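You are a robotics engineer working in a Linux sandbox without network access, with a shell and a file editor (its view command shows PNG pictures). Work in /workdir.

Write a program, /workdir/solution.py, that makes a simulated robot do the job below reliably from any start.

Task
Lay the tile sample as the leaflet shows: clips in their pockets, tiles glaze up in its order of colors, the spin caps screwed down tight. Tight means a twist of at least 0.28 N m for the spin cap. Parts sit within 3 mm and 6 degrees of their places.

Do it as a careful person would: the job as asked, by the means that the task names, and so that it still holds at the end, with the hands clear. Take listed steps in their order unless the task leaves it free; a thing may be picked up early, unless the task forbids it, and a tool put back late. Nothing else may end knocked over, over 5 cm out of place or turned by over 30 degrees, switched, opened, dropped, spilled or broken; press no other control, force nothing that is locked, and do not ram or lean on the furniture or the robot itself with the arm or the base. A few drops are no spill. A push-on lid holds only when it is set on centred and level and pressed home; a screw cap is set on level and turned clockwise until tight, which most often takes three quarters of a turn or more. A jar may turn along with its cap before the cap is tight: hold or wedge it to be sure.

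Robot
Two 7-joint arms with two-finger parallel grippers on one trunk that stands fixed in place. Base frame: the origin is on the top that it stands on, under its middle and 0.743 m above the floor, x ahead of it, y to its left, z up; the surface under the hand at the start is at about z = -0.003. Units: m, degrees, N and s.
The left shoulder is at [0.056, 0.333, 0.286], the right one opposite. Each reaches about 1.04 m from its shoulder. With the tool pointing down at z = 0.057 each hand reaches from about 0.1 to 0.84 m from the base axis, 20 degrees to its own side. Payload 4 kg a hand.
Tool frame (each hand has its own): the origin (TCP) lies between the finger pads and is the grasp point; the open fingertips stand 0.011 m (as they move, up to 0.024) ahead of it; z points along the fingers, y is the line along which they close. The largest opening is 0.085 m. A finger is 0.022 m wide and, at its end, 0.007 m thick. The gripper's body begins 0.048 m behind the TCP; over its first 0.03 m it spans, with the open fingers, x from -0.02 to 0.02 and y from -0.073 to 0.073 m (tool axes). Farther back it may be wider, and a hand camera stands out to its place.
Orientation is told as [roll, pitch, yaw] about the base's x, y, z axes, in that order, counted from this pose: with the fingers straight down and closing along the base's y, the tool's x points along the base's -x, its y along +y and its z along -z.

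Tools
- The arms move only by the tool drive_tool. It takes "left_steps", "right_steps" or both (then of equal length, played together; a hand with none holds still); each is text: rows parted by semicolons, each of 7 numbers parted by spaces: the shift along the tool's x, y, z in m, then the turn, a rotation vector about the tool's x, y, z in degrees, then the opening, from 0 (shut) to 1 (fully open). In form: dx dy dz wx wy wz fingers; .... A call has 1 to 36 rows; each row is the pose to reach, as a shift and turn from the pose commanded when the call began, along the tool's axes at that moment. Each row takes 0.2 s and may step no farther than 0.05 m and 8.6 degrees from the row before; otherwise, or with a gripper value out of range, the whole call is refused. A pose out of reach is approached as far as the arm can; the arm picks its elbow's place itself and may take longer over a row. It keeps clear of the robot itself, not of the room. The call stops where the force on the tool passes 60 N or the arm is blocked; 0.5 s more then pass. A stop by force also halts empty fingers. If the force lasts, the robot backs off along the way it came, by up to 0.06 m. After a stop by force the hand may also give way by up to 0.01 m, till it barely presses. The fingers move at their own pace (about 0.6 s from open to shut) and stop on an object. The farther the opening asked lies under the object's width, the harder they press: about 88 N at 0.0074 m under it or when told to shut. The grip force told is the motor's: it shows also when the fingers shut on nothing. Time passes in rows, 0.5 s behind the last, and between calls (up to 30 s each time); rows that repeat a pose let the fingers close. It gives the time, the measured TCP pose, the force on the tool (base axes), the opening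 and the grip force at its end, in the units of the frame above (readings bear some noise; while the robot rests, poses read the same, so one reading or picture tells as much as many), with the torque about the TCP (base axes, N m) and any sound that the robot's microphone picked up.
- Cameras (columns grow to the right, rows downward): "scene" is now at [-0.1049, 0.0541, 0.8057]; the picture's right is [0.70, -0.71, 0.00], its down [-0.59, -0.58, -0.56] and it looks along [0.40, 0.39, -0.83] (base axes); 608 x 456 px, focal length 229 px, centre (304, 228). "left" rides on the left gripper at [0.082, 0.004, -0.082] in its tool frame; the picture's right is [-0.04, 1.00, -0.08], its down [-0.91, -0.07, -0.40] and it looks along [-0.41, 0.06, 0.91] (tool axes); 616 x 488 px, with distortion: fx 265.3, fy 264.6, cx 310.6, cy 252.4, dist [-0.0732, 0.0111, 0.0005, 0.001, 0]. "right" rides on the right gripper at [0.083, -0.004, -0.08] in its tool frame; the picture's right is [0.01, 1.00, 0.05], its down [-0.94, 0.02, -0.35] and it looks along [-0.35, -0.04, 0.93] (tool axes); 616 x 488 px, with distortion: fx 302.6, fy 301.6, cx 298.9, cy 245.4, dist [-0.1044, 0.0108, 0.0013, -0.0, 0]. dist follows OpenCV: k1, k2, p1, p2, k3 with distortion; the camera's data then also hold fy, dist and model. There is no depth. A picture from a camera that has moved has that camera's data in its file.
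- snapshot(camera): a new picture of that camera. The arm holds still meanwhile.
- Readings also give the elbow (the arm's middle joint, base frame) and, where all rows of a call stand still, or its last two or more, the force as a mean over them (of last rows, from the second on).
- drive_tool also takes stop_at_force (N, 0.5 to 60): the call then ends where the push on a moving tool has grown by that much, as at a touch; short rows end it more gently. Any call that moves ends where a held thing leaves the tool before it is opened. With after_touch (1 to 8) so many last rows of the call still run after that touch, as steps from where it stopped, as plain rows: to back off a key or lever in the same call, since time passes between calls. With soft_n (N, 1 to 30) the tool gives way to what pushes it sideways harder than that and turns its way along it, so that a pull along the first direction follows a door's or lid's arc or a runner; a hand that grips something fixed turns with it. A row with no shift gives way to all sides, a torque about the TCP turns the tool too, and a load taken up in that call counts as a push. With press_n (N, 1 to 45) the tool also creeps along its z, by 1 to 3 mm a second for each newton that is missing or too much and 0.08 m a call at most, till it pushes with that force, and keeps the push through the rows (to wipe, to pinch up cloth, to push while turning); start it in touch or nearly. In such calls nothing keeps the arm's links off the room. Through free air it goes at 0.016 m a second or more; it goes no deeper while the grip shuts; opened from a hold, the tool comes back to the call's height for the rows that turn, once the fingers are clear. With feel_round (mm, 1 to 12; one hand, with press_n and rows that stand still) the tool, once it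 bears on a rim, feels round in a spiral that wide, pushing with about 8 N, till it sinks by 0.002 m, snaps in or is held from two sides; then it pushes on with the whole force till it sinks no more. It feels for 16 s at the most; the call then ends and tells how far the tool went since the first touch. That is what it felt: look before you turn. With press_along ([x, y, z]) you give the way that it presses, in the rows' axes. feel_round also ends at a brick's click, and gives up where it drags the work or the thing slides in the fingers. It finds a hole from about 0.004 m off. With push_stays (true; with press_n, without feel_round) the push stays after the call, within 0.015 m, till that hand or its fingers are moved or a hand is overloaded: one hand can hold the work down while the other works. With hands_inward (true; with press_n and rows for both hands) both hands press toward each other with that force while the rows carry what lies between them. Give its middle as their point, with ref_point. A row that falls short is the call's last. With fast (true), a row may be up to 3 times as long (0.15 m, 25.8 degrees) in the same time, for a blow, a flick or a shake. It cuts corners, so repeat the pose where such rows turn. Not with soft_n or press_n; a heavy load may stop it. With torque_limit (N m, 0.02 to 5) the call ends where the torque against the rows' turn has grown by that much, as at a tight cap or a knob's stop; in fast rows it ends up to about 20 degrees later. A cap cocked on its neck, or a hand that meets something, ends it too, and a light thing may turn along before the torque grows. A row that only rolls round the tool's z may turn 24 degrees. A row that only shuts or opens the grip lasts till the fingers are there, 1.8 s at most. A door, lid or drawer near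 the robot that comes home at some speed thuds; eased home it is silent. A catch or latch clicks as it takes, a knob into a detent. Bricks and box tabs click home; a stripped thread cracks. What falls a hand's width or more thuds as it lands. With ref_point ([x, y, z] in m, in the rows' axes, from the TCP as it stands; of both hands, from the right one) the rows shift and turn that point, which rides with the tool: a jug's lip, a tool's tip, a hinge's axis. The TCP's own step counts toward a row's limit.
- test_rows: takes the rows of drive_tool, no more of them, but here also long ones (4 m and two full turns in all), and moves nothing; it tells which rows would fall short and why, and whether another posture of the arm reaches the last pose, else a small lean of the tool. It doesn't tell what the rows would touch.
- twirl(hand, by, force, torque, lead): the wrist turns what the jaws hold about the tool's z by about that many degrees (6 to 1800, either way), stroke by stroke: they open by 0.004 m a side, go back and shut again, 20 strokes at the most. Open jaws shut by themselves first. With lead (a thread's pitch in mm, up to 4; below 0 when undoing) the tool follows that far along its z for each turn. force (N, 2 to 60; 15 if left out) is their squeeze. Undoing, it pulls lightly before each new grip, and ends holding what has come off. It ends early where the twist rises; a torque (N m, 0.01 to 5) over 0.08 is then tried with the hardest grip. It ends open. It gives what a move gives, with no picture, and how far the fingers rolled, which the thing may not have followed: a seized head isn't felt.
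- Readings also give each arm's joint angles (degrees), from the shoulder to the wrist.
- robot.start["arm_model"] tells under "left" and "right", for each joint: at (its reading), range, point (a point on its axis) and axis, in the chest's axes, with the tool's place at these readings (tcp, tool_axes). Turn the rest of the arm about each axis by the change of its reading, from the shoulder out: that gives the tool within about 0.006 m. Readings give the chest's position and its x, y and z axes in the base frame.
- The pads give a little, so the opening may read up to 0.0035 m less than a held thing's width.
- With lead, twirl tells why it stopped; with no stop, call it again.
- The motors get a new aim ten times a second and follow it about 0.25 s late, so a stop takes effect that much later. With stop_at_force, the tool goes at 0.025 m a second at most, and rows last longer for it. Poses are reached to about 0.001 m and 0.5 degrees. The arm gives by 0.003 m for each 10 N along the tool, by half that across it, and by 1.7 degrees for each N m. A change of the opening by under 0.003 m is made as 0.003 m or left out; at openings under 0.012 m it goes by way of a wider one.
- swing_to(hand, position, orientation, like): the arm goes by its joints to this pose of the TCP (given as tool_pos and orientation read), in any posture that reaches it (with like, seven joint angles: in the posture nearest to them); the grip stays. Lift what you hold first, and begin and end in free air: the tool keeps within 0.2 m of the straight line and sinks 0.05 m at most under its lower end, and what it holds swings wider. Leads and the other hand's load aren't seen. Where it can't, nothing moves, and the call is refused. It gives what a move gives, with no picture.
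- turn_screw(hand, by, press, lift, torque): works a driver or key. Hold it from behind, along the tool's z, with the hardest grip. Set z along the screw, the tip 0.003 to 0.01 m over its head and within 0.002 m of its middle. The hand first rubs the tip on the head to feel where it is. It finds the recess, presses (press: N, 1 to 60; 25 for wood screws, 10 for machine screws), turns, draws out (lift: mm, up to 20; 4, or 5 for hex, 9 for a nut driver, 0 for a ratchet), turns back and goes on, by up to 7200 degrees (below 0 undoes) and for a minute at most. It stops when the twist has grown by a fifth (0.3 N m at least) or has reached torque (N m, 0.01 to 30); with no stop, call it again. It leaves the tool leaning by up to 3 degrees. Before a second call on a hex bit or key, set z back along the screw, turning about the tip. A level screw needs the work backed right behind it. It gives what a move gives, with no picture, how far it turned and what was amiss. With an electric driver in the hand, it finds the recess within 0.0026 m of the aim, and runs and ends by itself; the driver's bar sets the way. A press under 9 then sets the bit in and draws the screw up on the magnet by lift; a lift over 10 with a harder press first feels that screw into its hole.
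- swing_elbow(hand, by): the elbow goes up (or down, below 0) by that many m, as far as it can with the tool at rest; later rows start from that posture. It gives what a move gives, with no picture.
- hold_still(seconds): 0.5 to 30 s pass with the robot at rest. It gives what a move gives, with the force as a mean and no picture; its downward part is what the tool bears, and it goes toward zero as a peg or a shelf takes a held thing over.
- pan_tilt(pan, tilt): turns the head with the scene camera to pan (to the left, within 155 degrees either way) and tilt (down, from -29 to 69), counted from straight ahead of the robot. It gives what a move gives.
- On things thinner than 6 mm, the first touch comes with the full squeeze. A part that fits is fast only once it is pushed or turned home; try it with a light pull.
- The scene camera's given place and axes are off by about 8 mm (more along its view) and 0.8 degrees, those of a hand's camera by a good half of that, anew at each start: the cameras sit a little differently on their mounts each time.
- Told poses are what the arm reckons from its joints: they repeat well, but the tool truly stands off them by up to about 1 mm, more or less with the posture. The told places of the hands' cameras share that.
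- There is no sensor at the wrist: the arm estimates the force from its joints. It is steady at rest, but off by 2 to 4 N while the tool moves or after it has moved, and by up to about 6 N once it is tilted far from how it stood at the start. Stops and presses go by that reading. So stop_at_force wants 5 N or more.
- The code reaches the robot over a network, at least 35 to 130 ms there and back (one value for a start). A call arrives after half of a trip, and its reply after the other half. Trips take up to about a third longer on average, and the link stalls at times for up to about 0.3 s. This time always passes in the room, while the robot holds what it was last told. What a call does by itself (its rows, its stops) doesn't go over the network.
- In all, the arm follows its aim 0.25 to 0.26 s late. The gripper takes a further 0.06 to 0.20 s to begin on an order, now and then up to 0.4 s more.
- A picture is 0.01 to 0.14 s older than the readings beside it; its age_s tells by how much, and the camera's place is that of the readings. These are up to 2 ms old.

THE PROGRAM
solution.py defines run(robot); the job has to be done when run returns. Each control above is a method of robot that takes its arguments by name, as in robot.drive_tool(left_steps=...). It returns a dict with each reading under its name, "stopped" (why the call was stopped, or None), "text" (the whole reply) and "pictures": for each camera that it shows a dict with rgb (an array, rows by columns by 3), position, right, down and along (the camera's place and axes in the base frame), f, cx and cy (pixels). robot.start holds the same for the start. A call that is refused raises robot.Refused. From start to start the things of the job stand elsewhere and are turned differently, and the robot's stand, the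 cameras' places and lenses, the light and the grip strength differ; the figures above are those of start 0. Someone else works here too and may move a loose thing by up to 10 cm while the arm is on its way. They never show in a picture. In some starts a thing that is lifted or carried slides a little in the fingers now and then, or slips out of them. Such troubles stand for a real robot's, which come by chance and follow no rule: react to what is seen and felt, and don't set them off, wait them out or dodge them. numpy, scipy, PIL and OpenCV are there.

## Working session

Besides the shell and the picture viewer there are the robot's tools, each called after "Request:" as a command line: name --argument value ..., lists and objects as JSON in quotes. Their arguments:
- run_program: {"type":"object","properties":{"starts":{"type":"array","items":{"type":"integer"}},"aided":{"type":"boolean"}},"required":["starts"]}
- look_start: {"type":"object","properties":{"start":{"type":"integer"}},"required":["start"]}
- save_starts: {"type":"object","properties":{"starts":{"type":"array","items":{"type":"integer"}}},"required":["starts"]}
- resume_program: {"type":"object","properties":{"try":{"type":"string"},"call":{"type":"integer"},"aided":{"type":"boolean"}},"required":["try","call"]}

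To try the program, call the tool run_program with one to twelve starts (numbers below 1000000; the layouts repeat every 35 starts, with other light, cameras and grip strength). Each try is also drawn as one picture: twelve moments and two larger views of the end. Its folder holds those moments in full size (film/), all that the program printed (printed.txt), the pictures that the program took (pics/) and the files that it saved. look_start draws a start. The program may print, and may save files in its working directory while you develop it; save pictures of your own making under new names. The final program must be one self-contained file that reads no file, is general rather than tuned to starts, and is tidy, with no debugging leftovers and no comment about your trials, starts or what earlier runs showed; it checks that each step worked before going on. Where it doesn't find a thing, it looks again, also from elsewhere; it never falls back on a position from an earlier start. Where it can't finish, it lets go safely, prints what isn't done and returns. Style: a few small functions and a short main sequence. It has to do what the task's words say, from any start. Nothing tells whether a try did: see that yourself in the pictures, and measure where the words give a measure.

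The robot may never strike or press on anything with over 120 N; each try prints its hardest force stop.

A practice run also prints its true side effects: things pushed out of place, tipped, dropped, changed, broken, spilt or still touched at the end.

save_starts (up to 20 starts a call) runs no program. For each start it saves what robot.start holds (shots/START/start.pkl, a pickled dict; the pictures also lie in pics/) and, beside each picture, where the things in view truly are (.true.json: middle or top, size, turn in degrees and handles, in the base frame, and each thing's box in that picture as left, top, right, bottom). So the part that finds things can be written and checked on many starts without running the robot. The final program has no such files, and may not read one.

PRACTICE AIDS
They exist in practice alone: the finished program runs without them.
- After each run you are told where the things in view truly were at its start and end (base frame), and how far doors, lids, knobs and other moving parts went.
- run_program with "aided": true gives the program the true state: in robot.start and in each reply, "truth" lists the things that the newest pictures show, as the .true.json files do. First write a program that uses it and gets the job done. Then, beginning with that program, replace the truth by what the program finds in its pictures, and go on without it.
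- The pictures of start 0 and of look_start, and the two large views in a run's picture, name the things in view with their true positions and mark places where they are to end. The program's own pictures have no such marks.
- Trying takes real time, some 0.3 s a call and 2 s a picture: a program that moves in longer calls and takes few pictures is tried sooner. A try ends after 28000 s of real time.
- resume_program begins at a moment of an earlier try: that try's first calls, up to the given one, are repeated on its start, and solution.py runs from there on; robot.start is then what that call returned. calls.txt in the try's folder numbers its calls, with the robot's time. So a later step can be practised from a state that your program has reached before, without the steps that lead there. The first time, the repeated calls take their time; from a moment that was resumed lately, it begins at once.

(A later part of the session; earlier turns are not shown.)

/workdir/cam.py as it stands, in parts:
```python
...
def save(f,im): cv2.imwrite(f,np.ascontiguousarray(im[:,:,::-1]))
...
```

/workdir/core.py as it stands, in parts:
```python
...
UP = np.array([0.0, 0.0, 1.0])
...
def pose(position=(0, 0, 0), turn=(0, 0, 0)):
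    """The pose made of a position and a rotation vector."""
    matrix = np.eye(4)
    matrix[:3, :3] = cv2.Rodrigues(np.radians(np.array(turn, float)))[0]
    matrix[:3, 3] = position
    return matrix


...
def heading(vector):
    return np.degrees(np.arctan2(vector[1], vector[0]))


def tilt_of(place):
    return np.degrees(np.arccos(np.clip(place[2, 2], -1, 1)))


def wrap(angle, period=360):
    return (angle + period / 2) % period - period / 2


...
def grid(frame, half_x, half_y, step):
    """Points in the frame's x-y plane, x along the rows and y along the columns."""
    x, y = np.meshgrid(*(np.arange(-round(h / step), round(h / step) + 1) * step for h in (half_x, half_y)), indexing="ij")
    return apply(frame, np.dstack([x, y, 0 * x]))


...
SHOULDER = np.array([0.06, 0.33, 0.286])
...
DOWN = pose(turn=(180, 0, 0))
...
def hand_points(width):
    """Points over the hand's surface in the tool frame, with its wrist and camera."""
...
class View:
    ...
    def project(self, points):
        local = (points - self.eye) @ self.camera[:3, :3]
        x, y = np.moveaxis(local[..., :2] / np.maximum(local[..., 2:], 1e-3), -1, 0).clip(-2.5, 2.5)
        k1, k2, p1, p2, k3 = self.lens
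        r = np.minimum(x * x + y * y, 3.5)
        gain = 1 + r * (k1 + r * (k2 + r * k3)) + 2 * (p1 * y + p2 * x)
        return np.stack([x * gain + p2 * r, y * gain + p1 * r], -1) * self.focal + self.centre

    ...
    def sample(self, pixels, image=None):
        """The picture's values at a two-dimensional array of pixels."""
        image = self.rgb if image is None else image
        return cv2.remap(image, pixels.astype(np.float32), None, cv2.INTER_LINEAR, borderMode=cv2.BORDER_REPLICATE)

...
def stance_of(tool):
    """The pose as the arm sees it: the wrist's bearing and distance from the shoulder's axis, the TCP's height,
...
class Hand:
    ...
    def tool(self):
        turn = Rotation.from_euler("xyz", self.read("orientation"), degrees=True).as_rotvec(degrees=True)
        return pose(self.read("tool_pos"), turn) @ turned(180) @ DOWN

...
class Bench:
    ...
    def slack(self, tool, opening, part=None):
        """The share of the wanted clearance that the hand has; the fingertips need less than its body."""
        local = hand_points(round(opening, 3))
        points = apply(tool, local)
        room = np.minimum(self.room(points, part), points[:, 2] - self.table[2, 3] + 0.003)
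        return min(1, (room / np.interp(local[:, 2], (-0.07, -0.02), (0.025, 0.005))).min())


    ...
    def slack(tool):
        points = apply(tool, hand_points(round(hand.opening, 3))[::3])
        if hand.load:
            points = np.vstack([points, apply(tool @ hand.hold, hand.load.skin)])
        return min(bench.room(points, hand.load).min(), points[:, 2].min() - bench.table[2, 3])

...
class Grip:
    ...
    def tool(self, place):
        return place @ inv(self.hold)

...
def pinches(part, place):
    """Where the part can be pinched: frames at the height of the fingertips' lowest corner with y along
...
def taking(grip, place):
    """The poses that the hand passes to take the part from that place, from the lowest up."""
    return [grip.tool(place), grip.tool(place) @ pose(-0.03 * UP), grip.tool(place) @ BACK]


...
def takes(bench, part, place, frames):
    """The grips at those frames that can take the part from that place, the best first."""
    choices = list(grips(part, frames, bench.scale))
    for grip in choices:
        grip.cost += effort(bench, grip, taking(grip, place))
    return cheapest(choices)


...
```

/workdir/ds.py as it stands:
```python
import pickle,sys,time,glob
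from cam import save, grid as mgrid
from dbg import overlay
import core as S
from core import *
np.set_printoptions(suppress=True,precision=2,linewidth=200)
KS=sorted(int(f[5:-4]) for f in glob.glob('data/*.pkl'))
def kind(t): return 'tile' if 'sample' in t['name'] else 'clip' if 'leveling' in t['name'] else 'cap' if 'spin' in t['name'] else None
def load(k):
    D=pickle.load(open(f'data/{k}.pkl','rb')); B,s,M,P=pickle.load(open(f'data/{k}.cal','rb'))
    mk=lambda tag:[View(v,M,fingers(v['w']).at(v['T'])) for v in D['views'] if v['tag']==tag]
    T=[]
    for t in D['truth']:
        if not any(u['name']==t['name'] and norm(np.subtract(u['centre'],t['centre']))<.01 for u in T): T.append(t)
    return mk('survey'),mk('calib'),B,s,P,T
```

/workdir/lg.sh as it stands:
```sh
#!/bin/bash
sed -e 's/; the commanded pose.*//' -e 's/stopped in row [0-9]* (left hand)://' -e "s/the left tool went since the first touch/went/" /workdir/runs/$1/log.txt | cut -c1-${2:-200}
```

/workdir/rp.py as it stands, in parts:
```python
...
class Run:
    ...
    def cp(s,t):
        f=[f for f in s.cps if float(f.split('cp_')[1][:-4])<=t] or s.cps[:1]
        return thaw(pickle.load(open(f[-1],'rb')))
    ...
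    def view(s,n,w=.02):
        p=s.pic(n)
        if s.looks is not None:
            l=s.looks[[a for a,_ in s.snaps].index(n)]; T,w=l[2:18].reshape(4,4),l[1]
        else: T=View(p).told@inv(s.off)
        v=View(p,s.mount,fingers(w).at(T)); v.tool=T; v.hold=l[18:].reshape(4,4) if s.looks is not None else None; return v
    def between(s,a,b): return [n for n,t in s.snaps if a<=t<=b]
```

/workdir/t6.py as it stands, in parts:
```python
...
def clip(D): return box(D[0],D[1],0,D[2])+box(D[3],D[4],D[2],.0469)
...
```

```bash
cd /workdir; cat > lt.sh <<'EOF'
#!/bin/bash
# lt.sh RUN: log from the first trouble on, short
/workdir/lg.sh $1 400 | sed -n '/TROUBLE\|DROPPED/,$p' | grep -v -E "^let go|^  still clip 0.[6-9]|^route" | sed -E -e 's/(or|wh|gr|bl|ca|cl) [01]\.[0-9]+ ([a-z])/\2/g' -e 's/(or|wh|gr|bl|ca|cl) [01]\.[0-9]+ ([a-z])/\2/g' -e 's/ \(1 is at the shoulder\)//g' -e 's/ +/ /g' -e 's/ real.*//' | cut -c1-${2:-170}
EOF
chmod +x lt.sh; for s in 29 31 34; do echo "== $s"; ./lt.sh 034_start$s; done
```

```text
== 29
TROUBLE the held thing left the tool
parts bl 0.99 cl 0.60 [339.6 -18.4 12.3 72.5 82. -57.2] ca 0.96
PLAN fetch clip final 2.4 2.5 w 0.0026 pitch -5 [-71.6 262.1 36.6 -19.6 -1.7 -4.7] [-27.6 327.9 57.7 -58.6 -4.3 -2.6] 348.2
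 seen clip 0.06 [-0.2 3.4 0.0 -0.0 -0.0 3.6]
TROUBLE the clip is not where it was 357.9
parts bl 1.00 cl 0.61 [339.9 -18.8 12.4 73.3 82.1 -57.2] ca 0.95
PLAN fetch clip final 3.0 3.3 w 0.0026 pitch 10 [-80.8 291.6 37.3 -5.1 0.9 10.0] [-38.5 378.6 58.4 -47.7 7.4 6.7] 475.0
 seen clip 0.84 [0.7 0.7 -0.0 -0.0 -0.0 0.1]
 seen clip 0.87 [-0.3 -0.2 0.0 -0.0 0.0 0.1]
 gripped 0.0032 0.0026 [0.4 0.0 0.4 0.0 -0.0 0.0] [0.6, -0.2, 0.9]
 held 0.91 [0.9 0.0 -0.1 -0.0 -0.1 0.0] 0.9 0.0032 
 held 0.91 [0.6 0.0 0.1 -0.0 -0.1 -0.0] 0.6 0.0032 
 press {} [4.4 3.8 2.6 0.1 0.0 -0.1] [-0.5, 0.4, 9.0]
 press {} [-0.1 0.6 -0.1 -0.1 0.2 0.5] [-1.5, 0.9, 7.1]
 AFTER clip 0.75 [0.6 -0.2 -0.8 0.4 0.8 0.5]
PLAN fetch clip final 1.8 3.3 w 0.0026 pitch 25 [-56.9 256.9 38.1 -17.1 7.4 23.9] [-58.1 475.3 59.2 -28.0 11.8 22.0] 529.3
 seen clip 0.91 [0.0 -0.3 0.0 0.0 -0.0 0.9]
 seen clip 0.91 [-0.8 0.2 0.0 -0.0 -0.0 -0.0]
 gripped 0.0032 0.0026 [0.0 0.2 -0.3 0.1 0.0 0.0] [0.2, -1.0, 0.9]
 held 0.94 [2.4 -0.0 -0.7 -0.0 -2.8 0.1] 2.7 0.0032 
 held 0.94 [2.7 -0.0 -0.7 -0.0 -2.8 0.0] 3.0 0.0032 
 press {} [3.5 3.7 2.7 0.0 -0.2 0.3] [0.5, 0.0, 8.4]
 press {} [0.7 -0.4 2.2 -0.1 -0.5 -0.1] [-0.1, 0.2, 8.1]
 press {'feel_round': 2} [-1.2 -0.7 -0.4 -0.1 -0.4 0.1] [1.1, 3.8, 8.2]
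 AFTER clip 0.73 [-0.5 -0.5 -0.8 0.4 1.1 -0.1]
PLAN fetch clip STAGE 8.3 12.3 w 0.0337 pitch -65 [-46.6 388.5 24.3 -36.4 -6.4 -10.0] [-57.4 324.2 17.8 -2.6 -1.3 -28.0] 596.6
 seen clip 0.84 [0.0 0.1 0.3 -0.1 -1.3 -1.9]
 seen clip 0.73 [-0.8 0.2 0.8 0.0 -0.8 2.2]
 gripped 0.0335 0.0337 [-0.2 -0.4 -0.3 -0.3 -0.1 0.1] [-2.6, 0.0, 1.3]
 held 0.96 [0.4 -0.3 1.2 0.0 3.9 -0.1] 3.5 0.0335 
 ! the held thing left the tool
TROUBLE the held thing left the tool
parts bl 0.99 cl 0.67 [316.5 -38.1 11.9 111.3 4.6 3.2] ca 0.97
PLAN fetch clip STAGE 8.1 11.9 w 0.0295 pitch -65 [-53.7 429.7 24.9 -31.6 -1.9 -3.1] [-45.1 356.0 20.3 -44.9 -19.8 -19.8] 704.2
 seen clip 0.79 [0.6 0.1 1.9 -2.1 -0.1 -0.0]
 seen clip 0.8 [-0.1 -0.6 -0.2 0.8 0.1 0.3]
 gripped 0.0295 0.0295 [0.2 0.4 0.4 -0.3 0.2 -0.1] [-1.9, 1.0, 2.6]
 held 0.72 [0.9 -0.0 0.1 0.1 0.2 -0.1] 1.0 0.0295 
PLAN fetch clip final 0.1 0.2 w 0.0026 pitch 5 [-55.4 492.3 36.6 55.4 -4.1 2.8] [-49.9 281.8 57.6 -36.3 3.0 4.0] 742.1
 seen clip 0.11 [-2.4 3.4 0.0 0.0 0.0 -2.1]
TROUBLE the clip is not where it was 749.4
parts bl 0.97 cl 0.64 [310.5 -76.1 11.4 111.4 -1.1 -0.3] ca 0.96
 unreachable (row 24: joint 1 at its end; short by 0.017 m and 3.0 degrees; another posture of the a (row 16: joint 1 at its end; short by 0.028 m and 6.0 degrees; anothe
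TROUBLE there is no way to fetch the part 848.4
parts bl 0.97 cl 0.63 [310.4 -75.8 11.4 110.8 -1.1 -0.4] ca 0.96
 unreachable (row 24: joint 1 at its end; short by 0.016 m and 3.0 degrees; another posture of the a (row 12: joint 1 at its end; short by 0.022 m and 4.0 degrees; anothe
TROUBLE there is no way to fetch the part 953.5
parts bl 0.98 cl 0.59 [310.5 -75.7 11.3 110.5 -0.6 -0.6] ca 0.95
 unreachable (row 24: joint 1 at its end; short by 0.017 m and 3.0 degrees; another posture of the a (row 12: joint 1 at its end; short by 0.021 m and 4.0 degrees; anothe
TROUBLE there is no way to fetch the part 1079.6
== 31
DROPPED clip [-5.9 -33.7 56.1 -0.4 -0.5 -86.2]
TROUBLE dropped 3 310.1
parts bl 1.00 cl 0.74 [356.7 217.7 9.6 -0.8 -0.2 96.9] ca 0.93
PLAN fetch clip final 0.1 0.2 w 0.0025 pitch 0 [-20.6 313.1 51.2 -62.5 -0.1 -0.7] [-20.1 334.5 57.0 -74.1 -0.0 0.0] 405.4
 seen clip 0.72 [-0.2 -0.3 -0.1 0.7 -0.1 0.9]
 seen clip 0.83 [0.2 0.0 0.4 0.0 -0.6 0.1]
 gripped 0.0029 0.0025 [0.4 -0.5 0.1 -0.4 0.2 0.3] [0.0, 1.9, 1.5]
 held 0.96 [0.2 -0.1 0.7 0.0 -0.2 -0.0] 0.8 0.0029 
 held 0.92 [0.5 -0.0 0.3 0.0 -0.2 -0.0] 0.6 0.0029 
 press {} [4.2 3.4 2.6 -0.0 -0.3 0.1] [-0.1, 2.6, 7.8]
 press {} [-0.4 -0.7 0.1 -0.0 0.0 0.1] [-2.3, -0.1, 9.5]
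 AFTER clip 0.83 [-0.1 -0.1 -0.5 0.4 0.2 0.3]
 unreachable 0
TROUBLE there is no way to fetch the part 452.6
parts gr 0.99 ca 0.95
 unreachable 0
TROUBLE there is no way to fetch the part 553.8
parts gr 1.00 ca 0.94
 unreachable 0
TROUBLE there is no way to fetch the part 642.5
== 34
DROPPED clip [61.1 10.4 57.0 -0.1 0.0 -97.6]
TROUBLE dropped 3 262.0
parts wh 0.98 cl 0.74 [ 360.9 362.9 30.3 68.4 -103.3 -70.7] ca 0.96
PLAN fetch clip STAGE 8.1 12.2 w 0.0286 pitch 65 [4.7 327.7 43.5 -27.2 1.3 4.1] [-37.4 381.5 23.7 67.4 -25.9 10.7] 363.6
 unreachable (row 15: joint 6, 7 at its end; short by 0.005 m and 43.0 degrees; another posture of t 1
 seen clip 0.7 [0.3 -0.8 -1.0 0.4 -0.4 -1.0]
 seen clip 0.61 [0.1 -0.5 -0.1 -0.3 1.0 0.3]
 gripped 0.0284 0.0286 [0.8 -0.1 -0.4 0.0 -0.0 0.0] [0.4, -0.4, 1.0]
 held 0.33 [0.5 0.0 0.2 0.0 -0.9 -0.0] 0.6 0.0284 
PLAN fetch clip final 0.0 0.1 w 0.0026 pitch 0 [-61.1 352.4 38.9 1.1 -0.0 -0.0] [9.0 330.4 59.8 80.8 0.0 0.0] 406.4
 seen clip 0.17 [-4.9 -2.3 0.0 0.0 0.0 -0.3]
TROUBLE the clip is not where it was 413.7
parts wh 1.00 cl 0.70 [223.9 19.4 14.6 99.1 -57.4 -40.5] ca 0.97
PLAN fetch clip final 1.4 1.8 w 0.0026 pitch 10 [-21.4 408.7 40.6 98.7 -9.9 -1.5] [18.2 343.8 61.4 71.6 -9.5 3.2] 520.3
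 unreachable (row 17: the arm would meet the robot's body; short by 0.006 m and 77.0 degrees; another posture of the arm re 2
 seen clip 0.85 [1.0 0.3 0.0 -0.0 -0.0 0.7]
 seen clip 0.88 [-0.2 0.5 -0.0 -0.0 -0.0 0.3]
 gripped 0.0032 0.0026 [-0.2 0.1 0.5 -0.2 0.0 0.0] [1.5, -0.1, 0.8]
 held 0.94 [0.4 -0.2 0.2 0.1 0.0 0.0] 0.6 0.0032 
 held 0.94 [0.4 -0.2 -0.1 0.1 0.1 -0.0] 0.6 0.0032 
 press {} [4.6 4.8 2.3 0.1 -0.0 0.1] [-0.9, 0.1, 9.1]
 press {} [1.3 1.0 -0.5 0.1 -0.0 -0.4] [-1.2, 0.0, 7.3]
 AFTER clip 0.82 [-0.8 -0.0 -0.6 0.2 -0.3 -0.5]
PLAN fetch clip final 3.5 3.8 w 0.0128 pitch 10 [-52.1 269.9 40.6 27.9 -4.7 8.8] [-5.3 328.6 61.3 5.1 -0.9 10.0] 572.0
 unreachable (row 17: the arm would meet the robot's body; short by 0.004 m and 83.0 degrees; another posture of the arm re 3
 seen clip 0.7 [0.4 0.8 0.0 0.0 0.0 0.6]
 seen clip 0.66 [0.1 0.6 0.0 -0.0 0.0 0.0]
 gripped 0.0132 0.0128 [0.4 0.1 0.3 -0.0 -0.0 -0.1] [2.2, 1.5, 2.3]
 held 0.81 [-1.0 -0.1 0.3 0.1 3.3 -0.0] 1.8 0.0132 
 held 0.84 [-1.2 -0.4 0.2 0.3 2.3 -0.0] 1.4 0.0132 
 press {} [4.2 4.6 2.3 0.2 -0.1 -0.2] [-0.6, -1.6, 8.9]
 press {} [-0.2 0.4 -0.3 -0.2 -0.0 -0.1] [1.2, 0.0, 8.2]
 AFTER clip 0.8 [0.6 0.6 -0.4 -0.4 -0.3 0.3]
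PLAN fetch clip STAGE 8.2 14.0 w 0.0286 pitch 60 [-53.3 357.4 27.8 82.7 -9.2 1.8] [-39.2 414.8 24.0 49.2 -21.2 18.3] 622.6
 seen clip 0.63 [0.3 0.2 -0.9 -0.3 0.1 -0.1]
 seen clip 0.61 [0.1 0.1 -0.2 -1.7 0.4 0.5]
 gripped 0.0284 0.0286 [0.5 0.0 -0.0 -0.1 -0.2 -0.2] [0.5, -0.4, -0.9]
 held 0.34 [4.4 0.0 -3.6 -0.0 -4.7 -0.0] 7.5 0.0284 SLID
TROUBLE the clip has slipped 651.5
PLAN put down clip STAGE 0 1.5 w 0.0284 pitch 60 [-44.4 450.9 23.8 34.4 -15.8 23.1] 655.1
parts bl 1.00 cl 0.72 [222.2 44.2 15.1 80.4 -91.4 -62.9] ca 0.98
PLAN fetch clip STAGE 8.1 13.8 w 0.0286 pitch 65 [-58.0 344.9 28.3 50.2 -2.2 2.7] [-39.2 414.6 23.7 49.2 -21.2 18.3] 756.2
 seen clip 0.65 [0.7 -0.4 -1.6 -0.5 -0.1 1.3]
 seen clip 0.6 [0.2 -0.2 -0.3 -0.9 -0.5 -0.0]
 gripped 0.0284 0.0286 [0.2 0.3 0.3 0.2 0.1 0.3] [1.3, 0.1, -0.2]
 held 0.31 [-1.2 0.0 2.3 -0.0 -0.6 -0.0] 2.8 0.0284 
PLAN fetch clip final 0.4 2.2 w 0.0026 pitch 15 [-63.5 414.3 41.0 -16.5 4.3 14.4] [32.0 255.7 61.9 57.8 -12.7 8.0] 799.2
 seen clip 0.11 [-3.3 -1.8 0.0 0.0 -0.0 -1.4]
TROUBLE the clip is not where it was 805.7
parts wh 1.00 cl 0.71 [224.4 41.6 15.2 90. -76.3 -52.2] ca 0.97
PLAN fetch clip STAGE 8.1 13.9 w 0.0286 pitch 65 [-56.7 341.1 28.4 66.1 -3.4 1.6] [-44.5 450.1 23.7 34.5 -15.8 23.1] 905.7
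 seen clip 0.64 [0.8 0.0 -0.9 0.2 -0.9 -0.1]
 seen clip 0.62 [-0.2 -0.5 -0.2 -1.3 1.6 0.2]
 gripped 0.0284 0.0286 [-0.0 0.1 0.3 0.0 0.2 -0.0] [2.0, -1.6, 0.5]
 held 0.31 [0.9 -0.0 -0.0 0.0 -0.8 -0.0] 0.9 0.0284 
PLAN fetch clip final 0.4 2.3 w 0.0026 pitch 15 [-67.2 402.2 41.0 -32.8 8.1 12.6] [32.0 255.7 61.9 57.8 -12.7 8.0] 948.3
 seen clip 0.12 [-2.9 -1.7 0.0 0.0 -0.0 -2.0]
TROUBLE the clip is not where it was 954.9
parts wh 1.00 cl 0.71 [224.8 43.8 15.5 77.9 -94.1 -63.6] ca 0.96
PLAN fetch clip STAGE 8.6 14.4 w 0.0286 pitch 50 [-48.6 404.9 28.4 38.0 -11.5 14.3] [-43.4 445.5 24.7 13.4 -6.5 27.2] 1055.3
 unreachable (row 15: the arm would meet the robot's body; short by 0.006 m and 67.0 degrees; another posture of the arm re 1
 seen clip 0.6 [0.8 -0.9 -1.3 -2.1 -0.4 -0.1]
TROUBLE the clip is not where it was 1066.0
```

```bash
cd /workdir && cat > t36.py <<'EOF'
from rp import *
for name,t in [('034_start29',600),('034_start29',710),('034_start29',850),('034_start34',370),('034_start34',630),('034_start34',760),('033_start17',600)]:
    r=Run(name); h,b=r.cp(t); p=[p for p in b.loose if tilt_of(p.place)>40][0]
    ch=takes(b,p,p.place,pinches(p,p.place)); print(name,t,'tilt %.0f'%tilt_of(p.place),'axes z',p.place[2,:3],'dir %.0f'%wrap(heading(p.place[:3,2])-heading(p.place[:3,3]-SHOULDER)),'h %.1f'%(1e3*(p.place-b.table)[2,3]),len(ch))
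    for g in {g.width:g for g in ch[::-1]}.values():
        print('   w %.4f cost %.1f'%(g.width,g.cost),[round(float(b.slack(t,g.opening,p)),2) for t in taking(g,p.place)],(stance_of(g.tool(p.place))*(1,1e3,1e3,1,1,1)).round(0),'lean %.0f'%tilt_of(g.hold@DOWN))
EOF
python t36.py; for s in 26 27; do echo "== $s"; ./lt.sh 034_start$s 150 | grep -v -E "^ (press|probe|AFTER|square|touch|gripped|held)"; done
```

```text
034_start29 600 tilt 103 axes z [-0.97  0.01 -0.23] dir -31 h 19.7 14
   w 0.0337 cost 8.3 [1.0, 1.0, 1.0] [-47. 389.  24. -36.  -6. -10.] lean 115
   w 0.0026 cost 10.9 [1.0, 1.0, 1.0] [-62. 646.  24. 159.  14.  35.] lean 65
034_start29 710 tilt 111 axes z [ 0.    0.93 -0.36] dir -30 h 19.2 14
   w 0.0295 cost 8.1 [1.0, 1.0, 1.0] [-54. 430.  25. -32.  -2.  -3.] lean 115
034_start29 850 tilt 111 axes z [ 0.01  0.93 -0.36] dir -32 h 18.7 19
   w 0.0295 cost 8.1 [1.0, 1.0, 1.0] [-57. 458.  24. -34.  -2.  -3.] lean 115
034_start34 370 tilt 111 axes z [ 0.01  0.94 -0.35] dir 152 h 33.6 17
   w 0.0286 cost 8.1 [1.0, 1.0, 1.0] [  5. 328.  43. -27.   1.   4.] lean 115
034_start34 630 tilt 111 axes z [-0.01  0.94 -0.35] dir -89 h 17.9 22
   w 0.0286 cost 8.2 [1.0, 1.0, 1.0] [-53. 357.  28.  83.  -9.   2.] lean 120
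034_start34 760 tilt 112 axes z [-0.01  0.93 -0.37] dir -128 h 18.4 15
   w 0.0286 cost 8.1 [1.0, 1.0, 1.0] [-58. 345.  28.  50.  -2.   3.] lean 115
033_start17 600 tilt 127 axes z [-0.    0.79 -0.61] dir 6 h 30.8 6
   w 0.0280 cost 8.5 [0.77, 1.0, 1.0] [ -9. 376.  35.   7.   1.  -8.] lean 135
== 26
DROPPED clip [42.9 5.8 57.5 -0.1 0.2 93.6]
TROUBLE dropped 3 261.1
parts or 0.94 ca 0.92 ca 0.86
PLAN fetch clip final 0.1 0.2 w 0.0023 pitch 0 [-35.4 336.8 54.0 -48.9 -0.2 0.2] [-30.3 323.4 59.8 -57.0 0.0 0.0] 362.2
 seen clip 0.75 [-0.3 0.3 0.2 -0.5 -0.1 -0.7]
 seen clip 0.83 [0.2 0.1 0.0 0.3 -0.3 1.0]
PLAN fetch clip final 0.1 0.1 w 0.0023 pitch 0 [-69.5 391.6 40.1 44.1 0.0 0.0] [-46.0 334.4 59.8 -41.4 0.0 0.0] 411.2
 seen clip 0.72 [-0.1 0.1 0.0 0.0 -0.0 0.7]
 seen clip 0.01 [0.2 0.5 -0.0 -0.0 0.0 0.3]
TROUBLE the clip is not where it was 424.3
parts or 0.94 ca 0.92 ca 0.90
PLAN fetch clip final 6.2 8.4 w 0.0117 pitch 30 [-40.1 348.4 42.3 104.3 -29.1 -7.4] [-30.7 457.2 62.0 33.3 -16.4 25.1] 546.3
 unreachable (row 12: joint 1 at its end; short by 0.014 m and 3.0 degrees; another posture of the a 62
 seen clip 0.88 [-0.3 0.8 0.0 0.0 -0.0 -0.8]
 seen clip 0.86 [0.0 0.1 0.0 0.0 0.0 -0.1]
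 unreachable (row 18: joint 1 at its end; short by 0.044 m and 0.0 degrees; another posture of the a (row 5: joint 1 at its end; short by 0.011 m and 
TROUBLE there is no way to fetch the part 627.1
parts or 0.96 ca 0.90
PLAN fetch clip final 0.2 0.5 w 0.0023 pitch 10 [-69.5 537.6 41.6 45.6 -7.1 7.0] [-51.0 287.8 61.4 -36.3 5.9 8.1] 738.5
 seen clip 0.8 [-0.0 0.3 0.0 -0.0 -0.0 -0.1]
 seen clip 0.82 [0.1 -0.4 0.0 -0.0 -0.0 -0.0]
PLAN fetch green tile final 3.3 6.6 w 0.0469 pitch 35 [-13.6 258.4 28.1 25.8 -15.2 31.5] [-51.9 511.5 49.8 -35.4 20.3 28.6] 793.9
 seen green tile 0.99 [0.3 0.1 0.0 0.0 0.0 -0.2]
 seen green tile 0.93 [0.0 0.0 0.1 0.0 0.0 -0.1]
 RUBBED [-1.0 1.0 -0.0] [0.8, -0.4, 9.7]
 RUBBED [0.5 1.0 -0.0] [-0.8, -1.4, 10.0]
 RUBBED [0.0 1.1 -0.0] [-2.0, -1.9, 9.3]
 RUBBED [-1.0 0.9 -0.0] [0.7, -2.2, 10.8]
 RUBBED [-0.5 1.0 -0.0] [0.8, -1.9, 9.3]
 RUBBED [-0.3 0.9 -0.0] [-0.2, -1.7, 8.7]
PLAN fetch green tile final 1.3 1.4 w 0.0469 pitch 0 [-33.3 365.3 39.6 -54.4 0.1 -0.0] [-33.1 365.4 47.3 -54.3 0.0 0.0] 1031.3
 seen green tile 0.7 [-0.3 -0.3 1.4 0.0 -0.5 0.5]
 seen green tile 0.72 [-0.2 0.0 0.2 0.0 -0.3 0.0]
 RUBBED [-0.3 1.0 -0.0] [-2.4, -2.5, 11.2]
 RUBBED [-0.9 0.9 -0.0] [0.9, -0.8, 9.4]
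 RUBBED [0.6 -3.0 0.0] [-2.7, 5.2, 11.7]
 RUBBED [1.0 -3.0 -0.0] [-1.5, 1.8, 8.8]
 RUBBED [-0.7 -3.4 -0.0] [1.3, 1.8, 9.2]
 RUBBED [-0.8 -3.4 -0.0] [-0.9, 1.0, 10.5]
 RUBBED [-0.5 -5.1 0.0] [-0.4, 1.6, 7.2]
 RUBBED [-0.2 -5.0 -0.0] [-0.9, 4.9, 11.0]
PLAN fetch white tile final 1.2 2.8 w 0.0469 pitch 20 [3.0 268.1 28.3 -8.4 2.9 19.8] [-50.9 413.9 49.8 -36.5 11.9 16.1] 1256.2
 seen white tile 1.0 [0.2 0.1 0.1 -0.0 -0.0 0.0]
 seen white tile 1.0 [0.0 0.2 0.1 -0.0 -0.0 -0.0]
DROPPED white tile [26.2 13.5 60.8 -0.1 0.2 93.5]
TROUBLE dropped 2 1282.2
 still clip 0.49 [0.1 -0.3 -0.2 -0.0 0.3 -1.0]
parts wh 0.79 [314.5 138.7 14.9 1.4 -1.9 94.3] cl 0.59 [292.3 89.6 11.1 -0.5 0.6 90.6] ca 0.88
PLAN fetch clip final 0.1 0.1 w 0.0023 pitch 0 [-45.4 331.3 52.0 -44.0 -0.6 -0.5] [-46.0 334.4 59.8 -41.4 0.0 0.0] 1383.3
 seen clip 0.76 [0.5 0.1 0.2 -0.2 -0.5 1.4]
 seen clip 0.74 [-0.1 -0.0 -0.5 0.1 -0.2 -0.4]
PLAN fetch white tile STAGE 0.0 1.3 w 0.0 pitch 0 [-38.8 325.0 48.3 -6.8 1.8 1.1] [-44.1 297.1 48.0 -1.5 1.7 1.3] 1432.1
 seen white tile 1.0 [-0.4 1.8 1.4 1.1 0.6 2.0]
 seen white tile 1.0 [0.2 -0.3 -0.3 -0.2 -0.0 -0.1]
PLAN fetch white tile final 0.4 1.0 w 0.0469 pitch -5 [-41.7 283.8 41.5 -44.0 -1.8 -2.4] [-35.8 314.4 48.2 -51.5 -3.9 -3.1] 1486.4
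 seen white tile -0.04 [1.6 -3.3 1.2 -0.2 -3.5 -1.4]
TROUBLE the white tile is not where it was 1493.3
 still clip 0.38 [-0.4 -0.3 -0.1 -1.7 -0.8 0.9]
parts wh 0.82 [296.7 147.5 15.1 1.3 -1.6 112.6] cl 0.60 [291.8 88.6 11.4 -0.8 -0.5 89.4] ca 0.87
 unreachable (row 14: joint 1 at its end; short by 0.015 m and 5.0 degrees; another posture of the a (row 12: joint 1 at its end; short by 0.025 m and
TROUBLE there is no way to fetch the part 1594.8
parts wh 0.85 [296.7 147.7 14.9 0.8 -1.1 112.7] ca 0.89
 unreachable (row 12: joint 1 at its end; short by 0.012 m and 4.0 degrees; another posture of the a (row 11: joint 1 at its end; short by 0.025 m and
TROUBLE there is no way to fetch the part 1745.1
parts wh 0.85 [296.9 147.7 15.5 1.6 -1.5 112.6] cl 0.55 [291.9 89.7 11.5 1. -1. 99.5] ca 0.89
PLAN fetch white tile STAGE 0.1 0.6 w 0.0469 pitch 0 [-38.9 307.6 41.8 -28.5 1.2 1.5] [-75.3 483.8 25.4 -24.7 -0.0 0.0] 1864.0
 seen white tile 1.0 [-0.3 0.3 0.8 -0.1 0.8 -0.0]
 seen white tile 1.0 [0.1 0.4 -0.2 -0.2 -0.0 0.0]
PLAN fetch clip final 0.5 1.1 w 0.0023 pitch 15 [-53.3 411.7 54.3 -27.2 7.5 14.4] [-53.9 400.8 61.8 -33.5 8.3 12.6] 1901.7
 seen clip 0.76 [-0.5 0.6 -0.7 -0.2 1.5 -5.8]
 seen clip 0.82 [0.4 -0.2 -0.3 0.0 0.3 -1.5]
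PLAN fetch white tile final 0.1 0.6 w 0.0469 pitch -5 [-73.9 458.6 26.3 -26.1 -2.2 -4.5] [-34.4 308.3 48.2 -53.0 -4.0 -3.0] 1970.8
 seen white tile 1.0 [-0.2 -0.7 0.1 -0.0 -0.0 0.4]
 seen white tile 1.0 [0.2 -0.3 0.1 0.0 -0.0 0.0]
PLAN fetch orange tile final 0.1 0.3 w 0.0469 pitch 0 [-6.3 308.5 25.7 69.6 -0.0 -0.0] [-44.8 289.6 47.3 -42.5 0.0 0.0] 2036.1
 seen orange tile 0.97 [-0.3 0.5 0.0 -0.0 0.0 -0.1]
 seen orange tile 0.97 [0.0 -0.1 0.1 -0.0 0.0 0.0]
PLAN fetch blue tile final 5.7 5.8 w 0.0469 pitch 5 [8.1 512.4 26.5 -0.6 0.0 5.0] [-57.3 290.3 48.2 -30.0 2.5 4.4] 2109.3
 seen blue tile 0.95 [0.2 0.0 0.1 0.0 0.0 -0.2]
 seen blue tile 1.0 [-0.1 -0.2 0.1 0.0 0.0 0.2]
 ~ heard: thud
DROPPED blue tile [-79.8 12.1 122.1 -0.2 -0.0 -89.2]
TROUBLE dropped 1 2144.3
parts bl 0.76 [209.2 133.6 15.5 -0.1 0.6 95.3] ca 0.86
PLAN fetch blue tile STAGE 0.2 3.9 w 0.0 pitch 10 [-47.1 296.6 50.4 22.3 -4.4 9.1] [-40.3 258.8 50.1 15.6 -3.2 9.6] 2232.2
 unreachable (row 23: joint 1 at its end; short by 0.01 m and 2.0 degrees; another posture of the ar 131
 seen blue tile 0.98 [-0.3 -0.4 1.5 -0.4 -0.5 -0.1]
 seen blue tile 0.96 [0.1 0.2 0.3 -0.1 0.3 0.3]
 ! None clock: 2276.8
left_tool_pos: [0.2139, 0.1319, 0.0538]
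left_orientation: [0.4, -9.9, 155.5]
left_force: [0.8, -0.4, -0.6]
left_ft_torque: [0.0, 0.32, -
TROUBLE the arm fell short 2276.8
parts ca 0.86
PLAN fetch blue tile STAGE 0.6 2.2 w 0.0 pitch 15 [-41.0 306.8 51.3 36.2 -9.0 11.7] [-46.9 280.6 51.2 42.2 -10.2 10.7] 2369.2
 unreachable (row 20: joint 1 at its end; short by 0.004 m and 1.0 degrees; another posture of the a 21
 seen blue tile 0.99 [-0.0 0.3 0.6 -0.1 0.3 0.6]
 seen blue tile 0.99 [-0.0 -0.4 0.2 0.4 -0.7 -0.5]
 unreachable (row 18: joint 1 at its end; short by 0.005 m and 2.0 degrees; another posture of the a (row 17: joint 1 at its end; short by 0.004 m and
TROUBLE there is no way to fetch the part 2417.7
parts ca 0.89
 unreachable (row 25: joint 1 at its end; short by 0.01 m and 3.0 degrees; another posture of the ar (row 26: joint 1 at its end; short by 0.009 m and
TROUBLE there is no way to fetch the part 2545.2
parts ca 0.90
PLAN fetch blue tile final 3.5 3.8 w 0.0469 pitch 10 [-72.8 280.3 27.2 -14.4 2.5 9.7] [-59.8 314.5 48.9 -27.5 4.6 8.9] 2641.8
 seen blue tile 0.97 [0.8 0.2 -0.0 0.0 0.0 -0.4]
 seen blue tile 0.96 [0.1 0.0 -0.0 0.0 0.0 -0.0]
TROUBLE the fingers met something beside the blue tile 2659.3
== 27
DROPPED clip [36.4 -25.8 57.6 0.3 -0.1 98.1]
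TROUBLE dropped 3 241.1
parts bl 1.00 cl 0.73 [382.4 68.8 21.2 -82.6 71.9 69.2] ca 0.96
PLAN fetch clip STAGE 2.3 6.3 w 0.0023 pitch 65 [-10.9 298.8 39.1 -71.6 -32.9 -11.3] [-55.2 406.3 35.0 35.2 -16.1 22.9] 329.2
 seen clip 0.77 [-1.2 -0.3 -1.9 0.2 0.2 -0.6]
 seen clip 0.6 [0.1 -0.1 -0.5 0.1 0.8 -0.4]
PLAN fetch clip final 0.1 0.2 w 0.0023 pitch 0 [-71.7 298.1 33.0 51.7 -0.0 -0.0] [-36.7 431.3 52.4 -56.0 -0.0 0.1] 372.5
 seen clip 0.8 [0.9 -0.1 0.0 -0.0 -0.0 -0.1]
 seen clip 0.8 [0.3 0.2 0.0 -0.0 -0.0 -0.1]
PLAN fetch clip final 0.1 0.2 w 0.0023 pitch 0 [-65.9 436.2 32.8 64.0 0.0 -0.0] [-48.5 440.8 52.4 -44.2 -0.0 0.1] 447.3
 seen clip 0.82 [-0.4 -0.1 -0.0 -0.0 -0.0 0.1]
 seen clip 0.82 [-0.3 0.3 -0.0 -0.0 -0.0 -0.3]
PLAN fetch clip final 2.2 2.8 w 0.0023 pitch -15 [-50.8 653.6 34.7 -77.6 -14.6 -3.2] [-34.2 301.3 54.5 -58.5 -12.8 -7.8] 504.2
 seen clip 0.74 [-0.5 0.4 -0.0 -0.0 -0.0 0.1]
 seen clip 0.71 [-0.1 0.1 -0.0 0.0 -0.0 0.4]
PLAN fetch green tile final 0.1 0.1 w 0.047 pitch 0 [-15.4 324.2 18.2 -44.3 -0.0 0.0] [-38.8 473.5 39.8 -54.0 -0.0 0.1] 577.1
 seen green tile 1.0 [-0.0 -0.3 0.0 0.0 -0.0 0.0]
 seen green tile 1.0 [0.1 0.0 0.1 0.0 -0.0 0.1]
PLAN fetch white tile final 0.4 0.6 w 0.047 pitch 5 [-13.7 429.7 18.9 -81.8 4.9 0.7] [-46.3 459.0 40.8 -46.4 3.6 3.5] 642.1
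 seen white tile 1.0 [-0.0 -0.6 0.1 0.0 -0.0 0.0]
 seen white tile 1.0 [-0.1 0.1 0.1 0.0 -0.0 -0.0]
DROPPED white tile [69.3 67.6 59.0 -0.1 0.4 89.1]
TROUBLE dropped 2 670.5
NO ROUTE [-76.0 505.4 335.7 80.0 -0.0 -20.0] (row 12: joint 6 at its end; short by 0.017 m and 1.0 degrees; no clear posture reaches
parts ca 0.96 ca 0.93
PLAN fetch white tile final 0.1 0.2 w 0.047 pitch -5 [-21.0 396.2 18.9 -14.3 -1.2 -4.8] [-39.7 416.4 40.8 -53.0 -4.0 -2.9] 756.8
 seen white tile 1.0 [-0.6 -0.2 0.1 0.0 -0.0 -0.0]
 seen white tile 1.0 [0.2 -0.1 0.1 0.0 -0.0 0.0]
PLAN fetch orange tile STAGE 2.7 7.5 w 0.047 pitch 35 [-68.0 260.9 21.1 -22.8 13.6 32.3] [28.6 411.0 20.7 51.4 -27.4 21.8] 819.3
 seen white tile 0.9 [0.8 -1.1 -0.0 0.0 -0.0 -0.2]
 seen white tile 1.0 [0.3 0.2 -0.0 -0.0 -0.0 0.2]
PLAN fetch orange tile final 0.1 0.3 w 0.047 pitch 0 [1.1 327.5 18.2 78.9 -0.0 -0.0] [-47.4 396.4 40.0 -45.4 -0.0 0.1] 862.1
 seen orange tile 0.99 [-1.4 -0.5 0.0 -0.0 -0.0 -0.1]
 seen orange tile 0.95 [0.1 -0.0 0.0 -0.0 -0.0 0.0]
 ! the held thing left the tool
TROUBLE the held thing left the tool
parts ca 0.98 ca 0.98
PLAN fetch orange tile STAGE 6.9 9.7 w 0.047 pitch 0 [-29.9 345.0 18.2 26.1 -0.0 0.0] [-16.0 316.1 18.2 -4.0 -0.0 0.0] 961.7
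 seen orange tile 0.99 [0.5 -0.1 0.1 -0.0 0.0 0.1]
 seen orange tile 1.0 [0.2 0.2 0.1 -0.0 0.0 0.0]
TROUBLE the fingers met something beside the orange tile 982.8
parts ca 0.97 ca 0.96
PLAN fetch orange tile STAGE 7.1 9.8 w 0.047 pitch 0 [-30.6 335.9 18.1 26.9 -0.0 0.0] [-15.8 306.1 18.2 -4.2 -0.0 0.0] 1062.7
 seen orange tile 0.98 [0.5 0.0 0.1 -0.0 0.0 0.1]
 seen orange tile 0.99 [-0.0 -0.1 0.1 -0.0 0.0 -0.0]
TROUBLE the fingers met something beside the orange tile 1086.2
parts ca 0.97 ca 0.96
PLAN fetch orange tile STAGE 7.4 10.3 w 0.047 pitch -5 [-33.9 302.7 19.0 30.1 2.5 -4.3] [-24.3 284.2 19.0 44.3 3.5 -3.6] 1169.0
 seen orange tile 0.97 [0.4 0.0 0.1 -0.0 0.0 0.1]
 seen orange tile 0.99 [0.0 0.2 0.1 -0.0 0.0 0.0]
TROUBLE the fingers met something beside the orange tile 1192.5
```

```bash
cd /workdir && cat t30.py; python t30.py 034_start26 | cut -c1-150; python t30.py 034_start29 | tail -4| cut -c1-150; grep -E "probe|calib" runs/034_start26/log.txt | awk '{printf "%s ", $2}'; python - <<'EOF'
from rp import *
s=pickle.load(open('shots/0/start.pkl','rb')); m=s['arm_model']['left']; print(); print([j['range'] for j in (m['joints'] if 'joints' in m else m)] )
r=Run('033_start15'); v=r.view(1628); 
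G=grid(v.tool@pose((0.008,0,-0.02),(0,90,0)),.04,.09,.0002); im=np.uint8(np.clip(v.sample(v.project(G))/255,0,1)**.5*255).copy()
for z in range(-60,21,10): cv2.line(im,(0,200-(z+20)*5),(900,200-(z+20)*5),(0,255,255),1) if z%20==0 else 0
H=hand_points(.085)
for p in H[H[:,2]>-.06]: cv2.circle(im,(int(450+p[1]*5000),int(200-(p[2]+.02)*5000)),1,(255,0,0),-1)
Image.fromarray(im).save('o.png')
EOF
```

```text
from rp import *
import sys
for d in sys.argv[1:]:
    r=Run(d); print(d)
    for f in r.cps:
        h,b=thaw(pickle.load(open(f,'rb')))
        print(int(h.reply['clock']), np.round(stance_of(h.aim)*(1,1e3,1e3,1,1,1)).astype(int), np.round(h.reply['left_joint angles']).astype(int), np.round(np.array(h.reply['left_elbow'])*1e3).astype(int))
034_start26
203 [-41 307  92  20   0   0] [ 60  23  23 131 -18  29   0] [149 190 673]
331 [-31 385 343  80   0   0] [ 69  12  48  90  -9  82 -69] [ 99 247 697]
407 [-30 324 107 -57   0   0] [ 44  21  17 127 -11  33  69] [176 227 677]
410 [-30 323 111 -80   0   0] [ 38  21  10 126  -7  34  87] [181 242 679]
514 [-29 411 343  80   0   0] [ 156  -31   97   86   31   90 -110] [258 404 650]
621 [-31 460 108  33 -17  26] [167 -76  92 104  46  84 -90] [459 410 395]
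625 [-46 334 111  80   0   0] [ 173  -51   98  126   60   63 -142] [380 357 558]
706 [-34 361 343  80   0   0] [ 99  23  92  94 -23  87 -51] [ 46 159 670]
789 [-51 288 108 -36   6   8] [ 74  20  29 133  -4  37  45] [106 193 681]
792 [-43 265 111 -80   0   4] [ 56  15  15 136  -6  33  88] [129 240 691]
847 [-52 518  98 -35  22  31] [70 49 29 92  4 71 42] [177  35 562]
1030 [-25 342 104   0   0   0] [ 44  24  26 124 -18  35  20] [191 211 668]
1065 [-31 358 100 -56  -2  -1] [ 35  25   6 120  -8  34  64] [208 232 667]
1255 [-25 343 101   0   0   0] [ 40  24  20 124 -14  34  15] [199 222 668]
1352 [-31 385 343  80   0   0] [ 69  12  47  90  -9  82 -70] [ 99 251 697]
1427 [-46 332 107 -41   0   0] [ 58  22  16 125 -11  34  54] [150 196 675]
1430 [-46 334 111 -80   0   0] [ 51  22   7 124  -4  35  85] [163 211 676]
1485 [-43 299 104  -1   1   1] [ 65  21  28 131 -16  33  20] [130 196 679]
1563 [-31 385 343  80   0   0] [ 155  -23  103   90   22   85 -102] [212 386 674]
1713 [-29 411 343  80   0   0] [ 159  -26  108   86   24   86 -102] [230 380 668]
1832 [-34 361 343  80   0   0] [ 97  22  90  95 -22  86 -52] [ 51 169 675]
1900 [-75 482  82 -25   0   0] [ 85  39  15  97 -13  46  36] [ 88  65 612]
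1965 [-55 413 120 -32   8  12] [ 70  30  21 110  -2  53  38] [137 133 649]
1969 [-46 334 111 -80   0   0] [ 52  22   7 124  -4  35  84] [162 210 676]
2007 [-35 306 100 -53  -4  -3] [ 42  21  10 129 -16  28  69] [175 234 679]
2035 [-32 287 102   0   0   0] [ 54  20  29 134 -19  30  21] [151 215 680]
2079 [-45 290  99 -43   0   0] [ 54  19  12 132  -8  29  52] [146 222 683]
2108 [-35 264 102   0   0   1] [ 56  18  26 137 -15  29  18] [137 225 686]
2214 [-31 385 343  80   0   0] [ 154  -24  101   90   23   86 -103] [211 390 674]
2350 [-31 385 343  80   0   0] [156 -19 109  90  18  84 -97] [183 370 686]
2415 [-47 285 107  43 -10  11] [ 172  -60   88  135   52   65 -113] [421 372 498]
2528 [-29 411 343  80   0   0] [ 159  -26  108   86   24   86 -102] [230 380 668]
2618 [-34 361 343  80   0   0] [ 97  23  91  95 -23  87 -50] [ 51 161 671]
739 [-41 334  83 -49 -21 -18] [ 15  36 -35 126 -19   3  67] [300 271 627]
816 [-33 403 338  80   0   0] [ 160  -27  102   88   26   87 -105] [240 382 663]
922 [-33 403 338  80   0   0] [163 -21 113  88  20  84 -98] [206 360 680]
1047 [-30 428 338  80   0   0] [ 161  -38   93   83   38   94 -115] [301 399 624]
1.0 -0.6 1.0 0.4 2.9 0.2 3.1 0.5 3.1 0.2 2.9 0.1 2.9 0.2 2.8 -0.0 2.7 -0.1 2.9 0.1 2.6 0.2 2.6 0.3 0.1 -0.2 -0.2 -0.0 0.2 -0.1 -0.0 Traceback (most recent call last):
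  File "<stdin>", line 2, in <module>
TypeError: string indices must be integers, not 'str'
```

View /workdir/o.png

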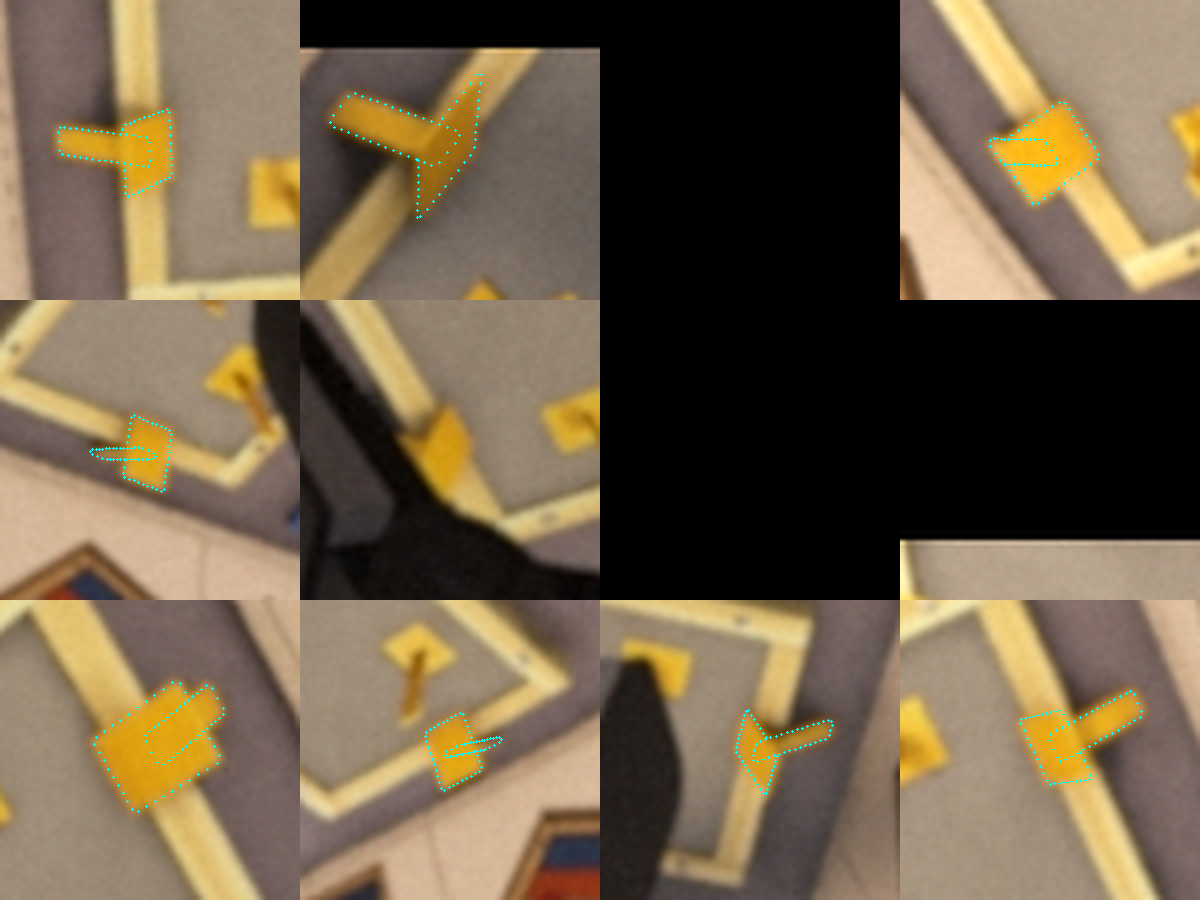

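```bash
cd /workdir && sed -n '/PLAN fetch green/,/PLAN fetch white/p' runs/034_start26/log.txt | grep -v probe | cut -c1-90 | sed 's/  */ /g' | tr '\n' ';'; cat > t37.py <<'EOF'
from rp import *
r=Run('033_start15'); v=r.view(1628); 
G=grid(v.tool@pose((0.008,0,-0.02),(0,90,0)),.04,.09,.0002); im=np.uint8(np.clip(v.sample(v.project(G))/255,0,1)**.5*255).copy()
H=hand_points(.085)
for p in H[H[:,2]>-.06]: cv2.circle(im,(int(450+p[1]*5000),int(200-(p[2]+.02)*5000)),1,(255,0,0),-1)
o=Image.new('RGB',(1200,800)); o.paste(Image.fromarray(im),(0,0))
r=Run('034_start26'); h,b=r.cp(850)
for i,n in enumerate(r.between(847,1030)[::5]+r.between(1065,1256)):
    v=r.view(n); G=grid(b.seats[3].place@pose(.0097*UP),.1,.037,.0005)
    o.paste(Image.fromarray(np.uint8(v.sample(v.project(G)))),(i*150,400))
o.save('o.png')
EOF
python t37.py
```

```text
PLAN fetch green tile final 3.3 6.6 w 0.0469 pitch 35 [-13.6 258.4 28.1 25.8 -15.2 31.5] [; seen green tile 0.99 [0.3 0.1 0.0 0.0 0.0 -0.2]; seen green tile 0.93 [0.0 0.0 0.1 0.0 0.0 -0.1]; gripped 0.0468 0.0469 [0.2 0.3 -0.2 -0.2 0.2 -0.0] [1.1, 0.8, -0.3]; held 0.84 [0.4 -0.1 -0.3 0.1 -0.2 -0.0] 0.6 0.0468 ; held 0.67 [4.9 0.2 -4.3 -0.2 2.8 -0.2] 9.1 0.0468 SLID; square [-0.1 -0.4 13.0 0.1 0.2 0.0]; touch [1.0 -0.1 1.5 -0.2 0.2 0.1] [-0.2, -1.5, 1.8]; AFTER green tile 0.71 [-1.0 -0.4 0.3 -0.1 -0.1 -0.6]; RUBBED [-1.0 1.0 -0.0] [0.8, -0.4, 9.7]; AFTER green tile 0.66 [-1.0 0.7 0.3 -0.1 -0.0 -0.2]; RUBBED [0.5 1.0 -0.0] [-0.8, -1.4, 10.0]; AFTER green tile 0.65 [-1.0 0.5 0.3 -0.1 -0.1 -0.5]; RUBBED [0.0 1.1 -0.0] [-2.0, -1.9, 9.3]; AFTER green tile 0.67 [-0.8 -0.2 0.3 -0.1 -0.1 -0.9]; RUBBED [-1.0 0.9 -0.0] [0.7, -2.2, 10.8]; AFTER green tile 0.69 [-0.9 0.1 0.3 -0.1 -0.1 -0.6]; RUBBED [-0.5 1.0 -0.0] [0.8, -1.9, 9.3]; AFTER green tile 0.7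 [-0.9 0.1 0.3 -0.1 -0.1 -0.4]; RUBBED [-0.3 0.9 -0.0] [-0.2, -1.7, 8.7];PLAN fetch green tile final 1.3 1.4 w 0.0469 pitch 0 [-33.3 365.3 39.6 -54.4 0.1 -0.0] [-3; seen green tile 0.7 [-0.3 -0.3 1.4 0.0 -0.5 0.5]; seen green tile 0.72 [-0.2 0.0 0.2 0.0 -0.3 0.0]; gripped 0.0468 0.0469 [-0.2 -0.1 -0.4 -0.1 -0.0 0.0] [-0.4, 1.0, -0.6]; held 0.64 [0.9 0.3 0.5 -0.1 -0.7 -0.2] 1.6 0.0468 ; held 0.55 [1.8 -0.2 1.4 0.1 -2.2 -0.3] 4.4 0.0468 SLID; square [-0.1 0.1 12.9 0.2 0.0 -0.1]; touch [0.3 -0.5 4.2 -0.1 -0.3 -0.0] [0.9, 0.3, -1.3]; AFTER green tile 0.7 [-0.9 0.3 0.4 -0.2 -0.1 -0.6]; RUBBED [-0.3 1.0 -0.0] [-2.4, -2.5, 11.2]; AFTER green tile 0.69 [-0.8 -0.2 0.4 -0.2 -0.2 -0.7]; RUBBED [-0.9 0.9 -0.0] [0.9, -0.8, 9.4]; AFTER green tile 0.58 [3.0 0.7 0.2 0.1 -0.2 0.2]; RUBBED [0.6 -3.0 0.0] [-2.7, 5.2, 11.7]; RUBBED [1.0 -3.0 -0.0] [-1.5, 1.8, 8.8]; AFTER green tile 0.62 [3.4 -0.8 0.5 0.2 -0.0 -0.1]; RUBBED [-0.7 -3.4 -0.0] [1.3, 1.8, 9.2]; RUBBED [-0.8 -3.4 -0.0] [-0.9, 1.0, 10.5]; AFTER green tile 0.75 [5.1 -0.5 0.2 0.4 -0.3 0.1]; RUBBED [-0.5 -5.1 0.0] [-0.4, 1.6, 7.2]; RUBBED [-0.2 -5.0 -0.0] [-0.9, 4.9, 11.0]; AFTER green tile 0.98 [0.6 -1.8 1.0 0.3 0.4 -0.3];PLAN fetch white tile final 1.2 2.8 w 0.0469 pitch 20 [3.0 268.1 28.3 -8.4 2.9 19.8] [-50.;
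```

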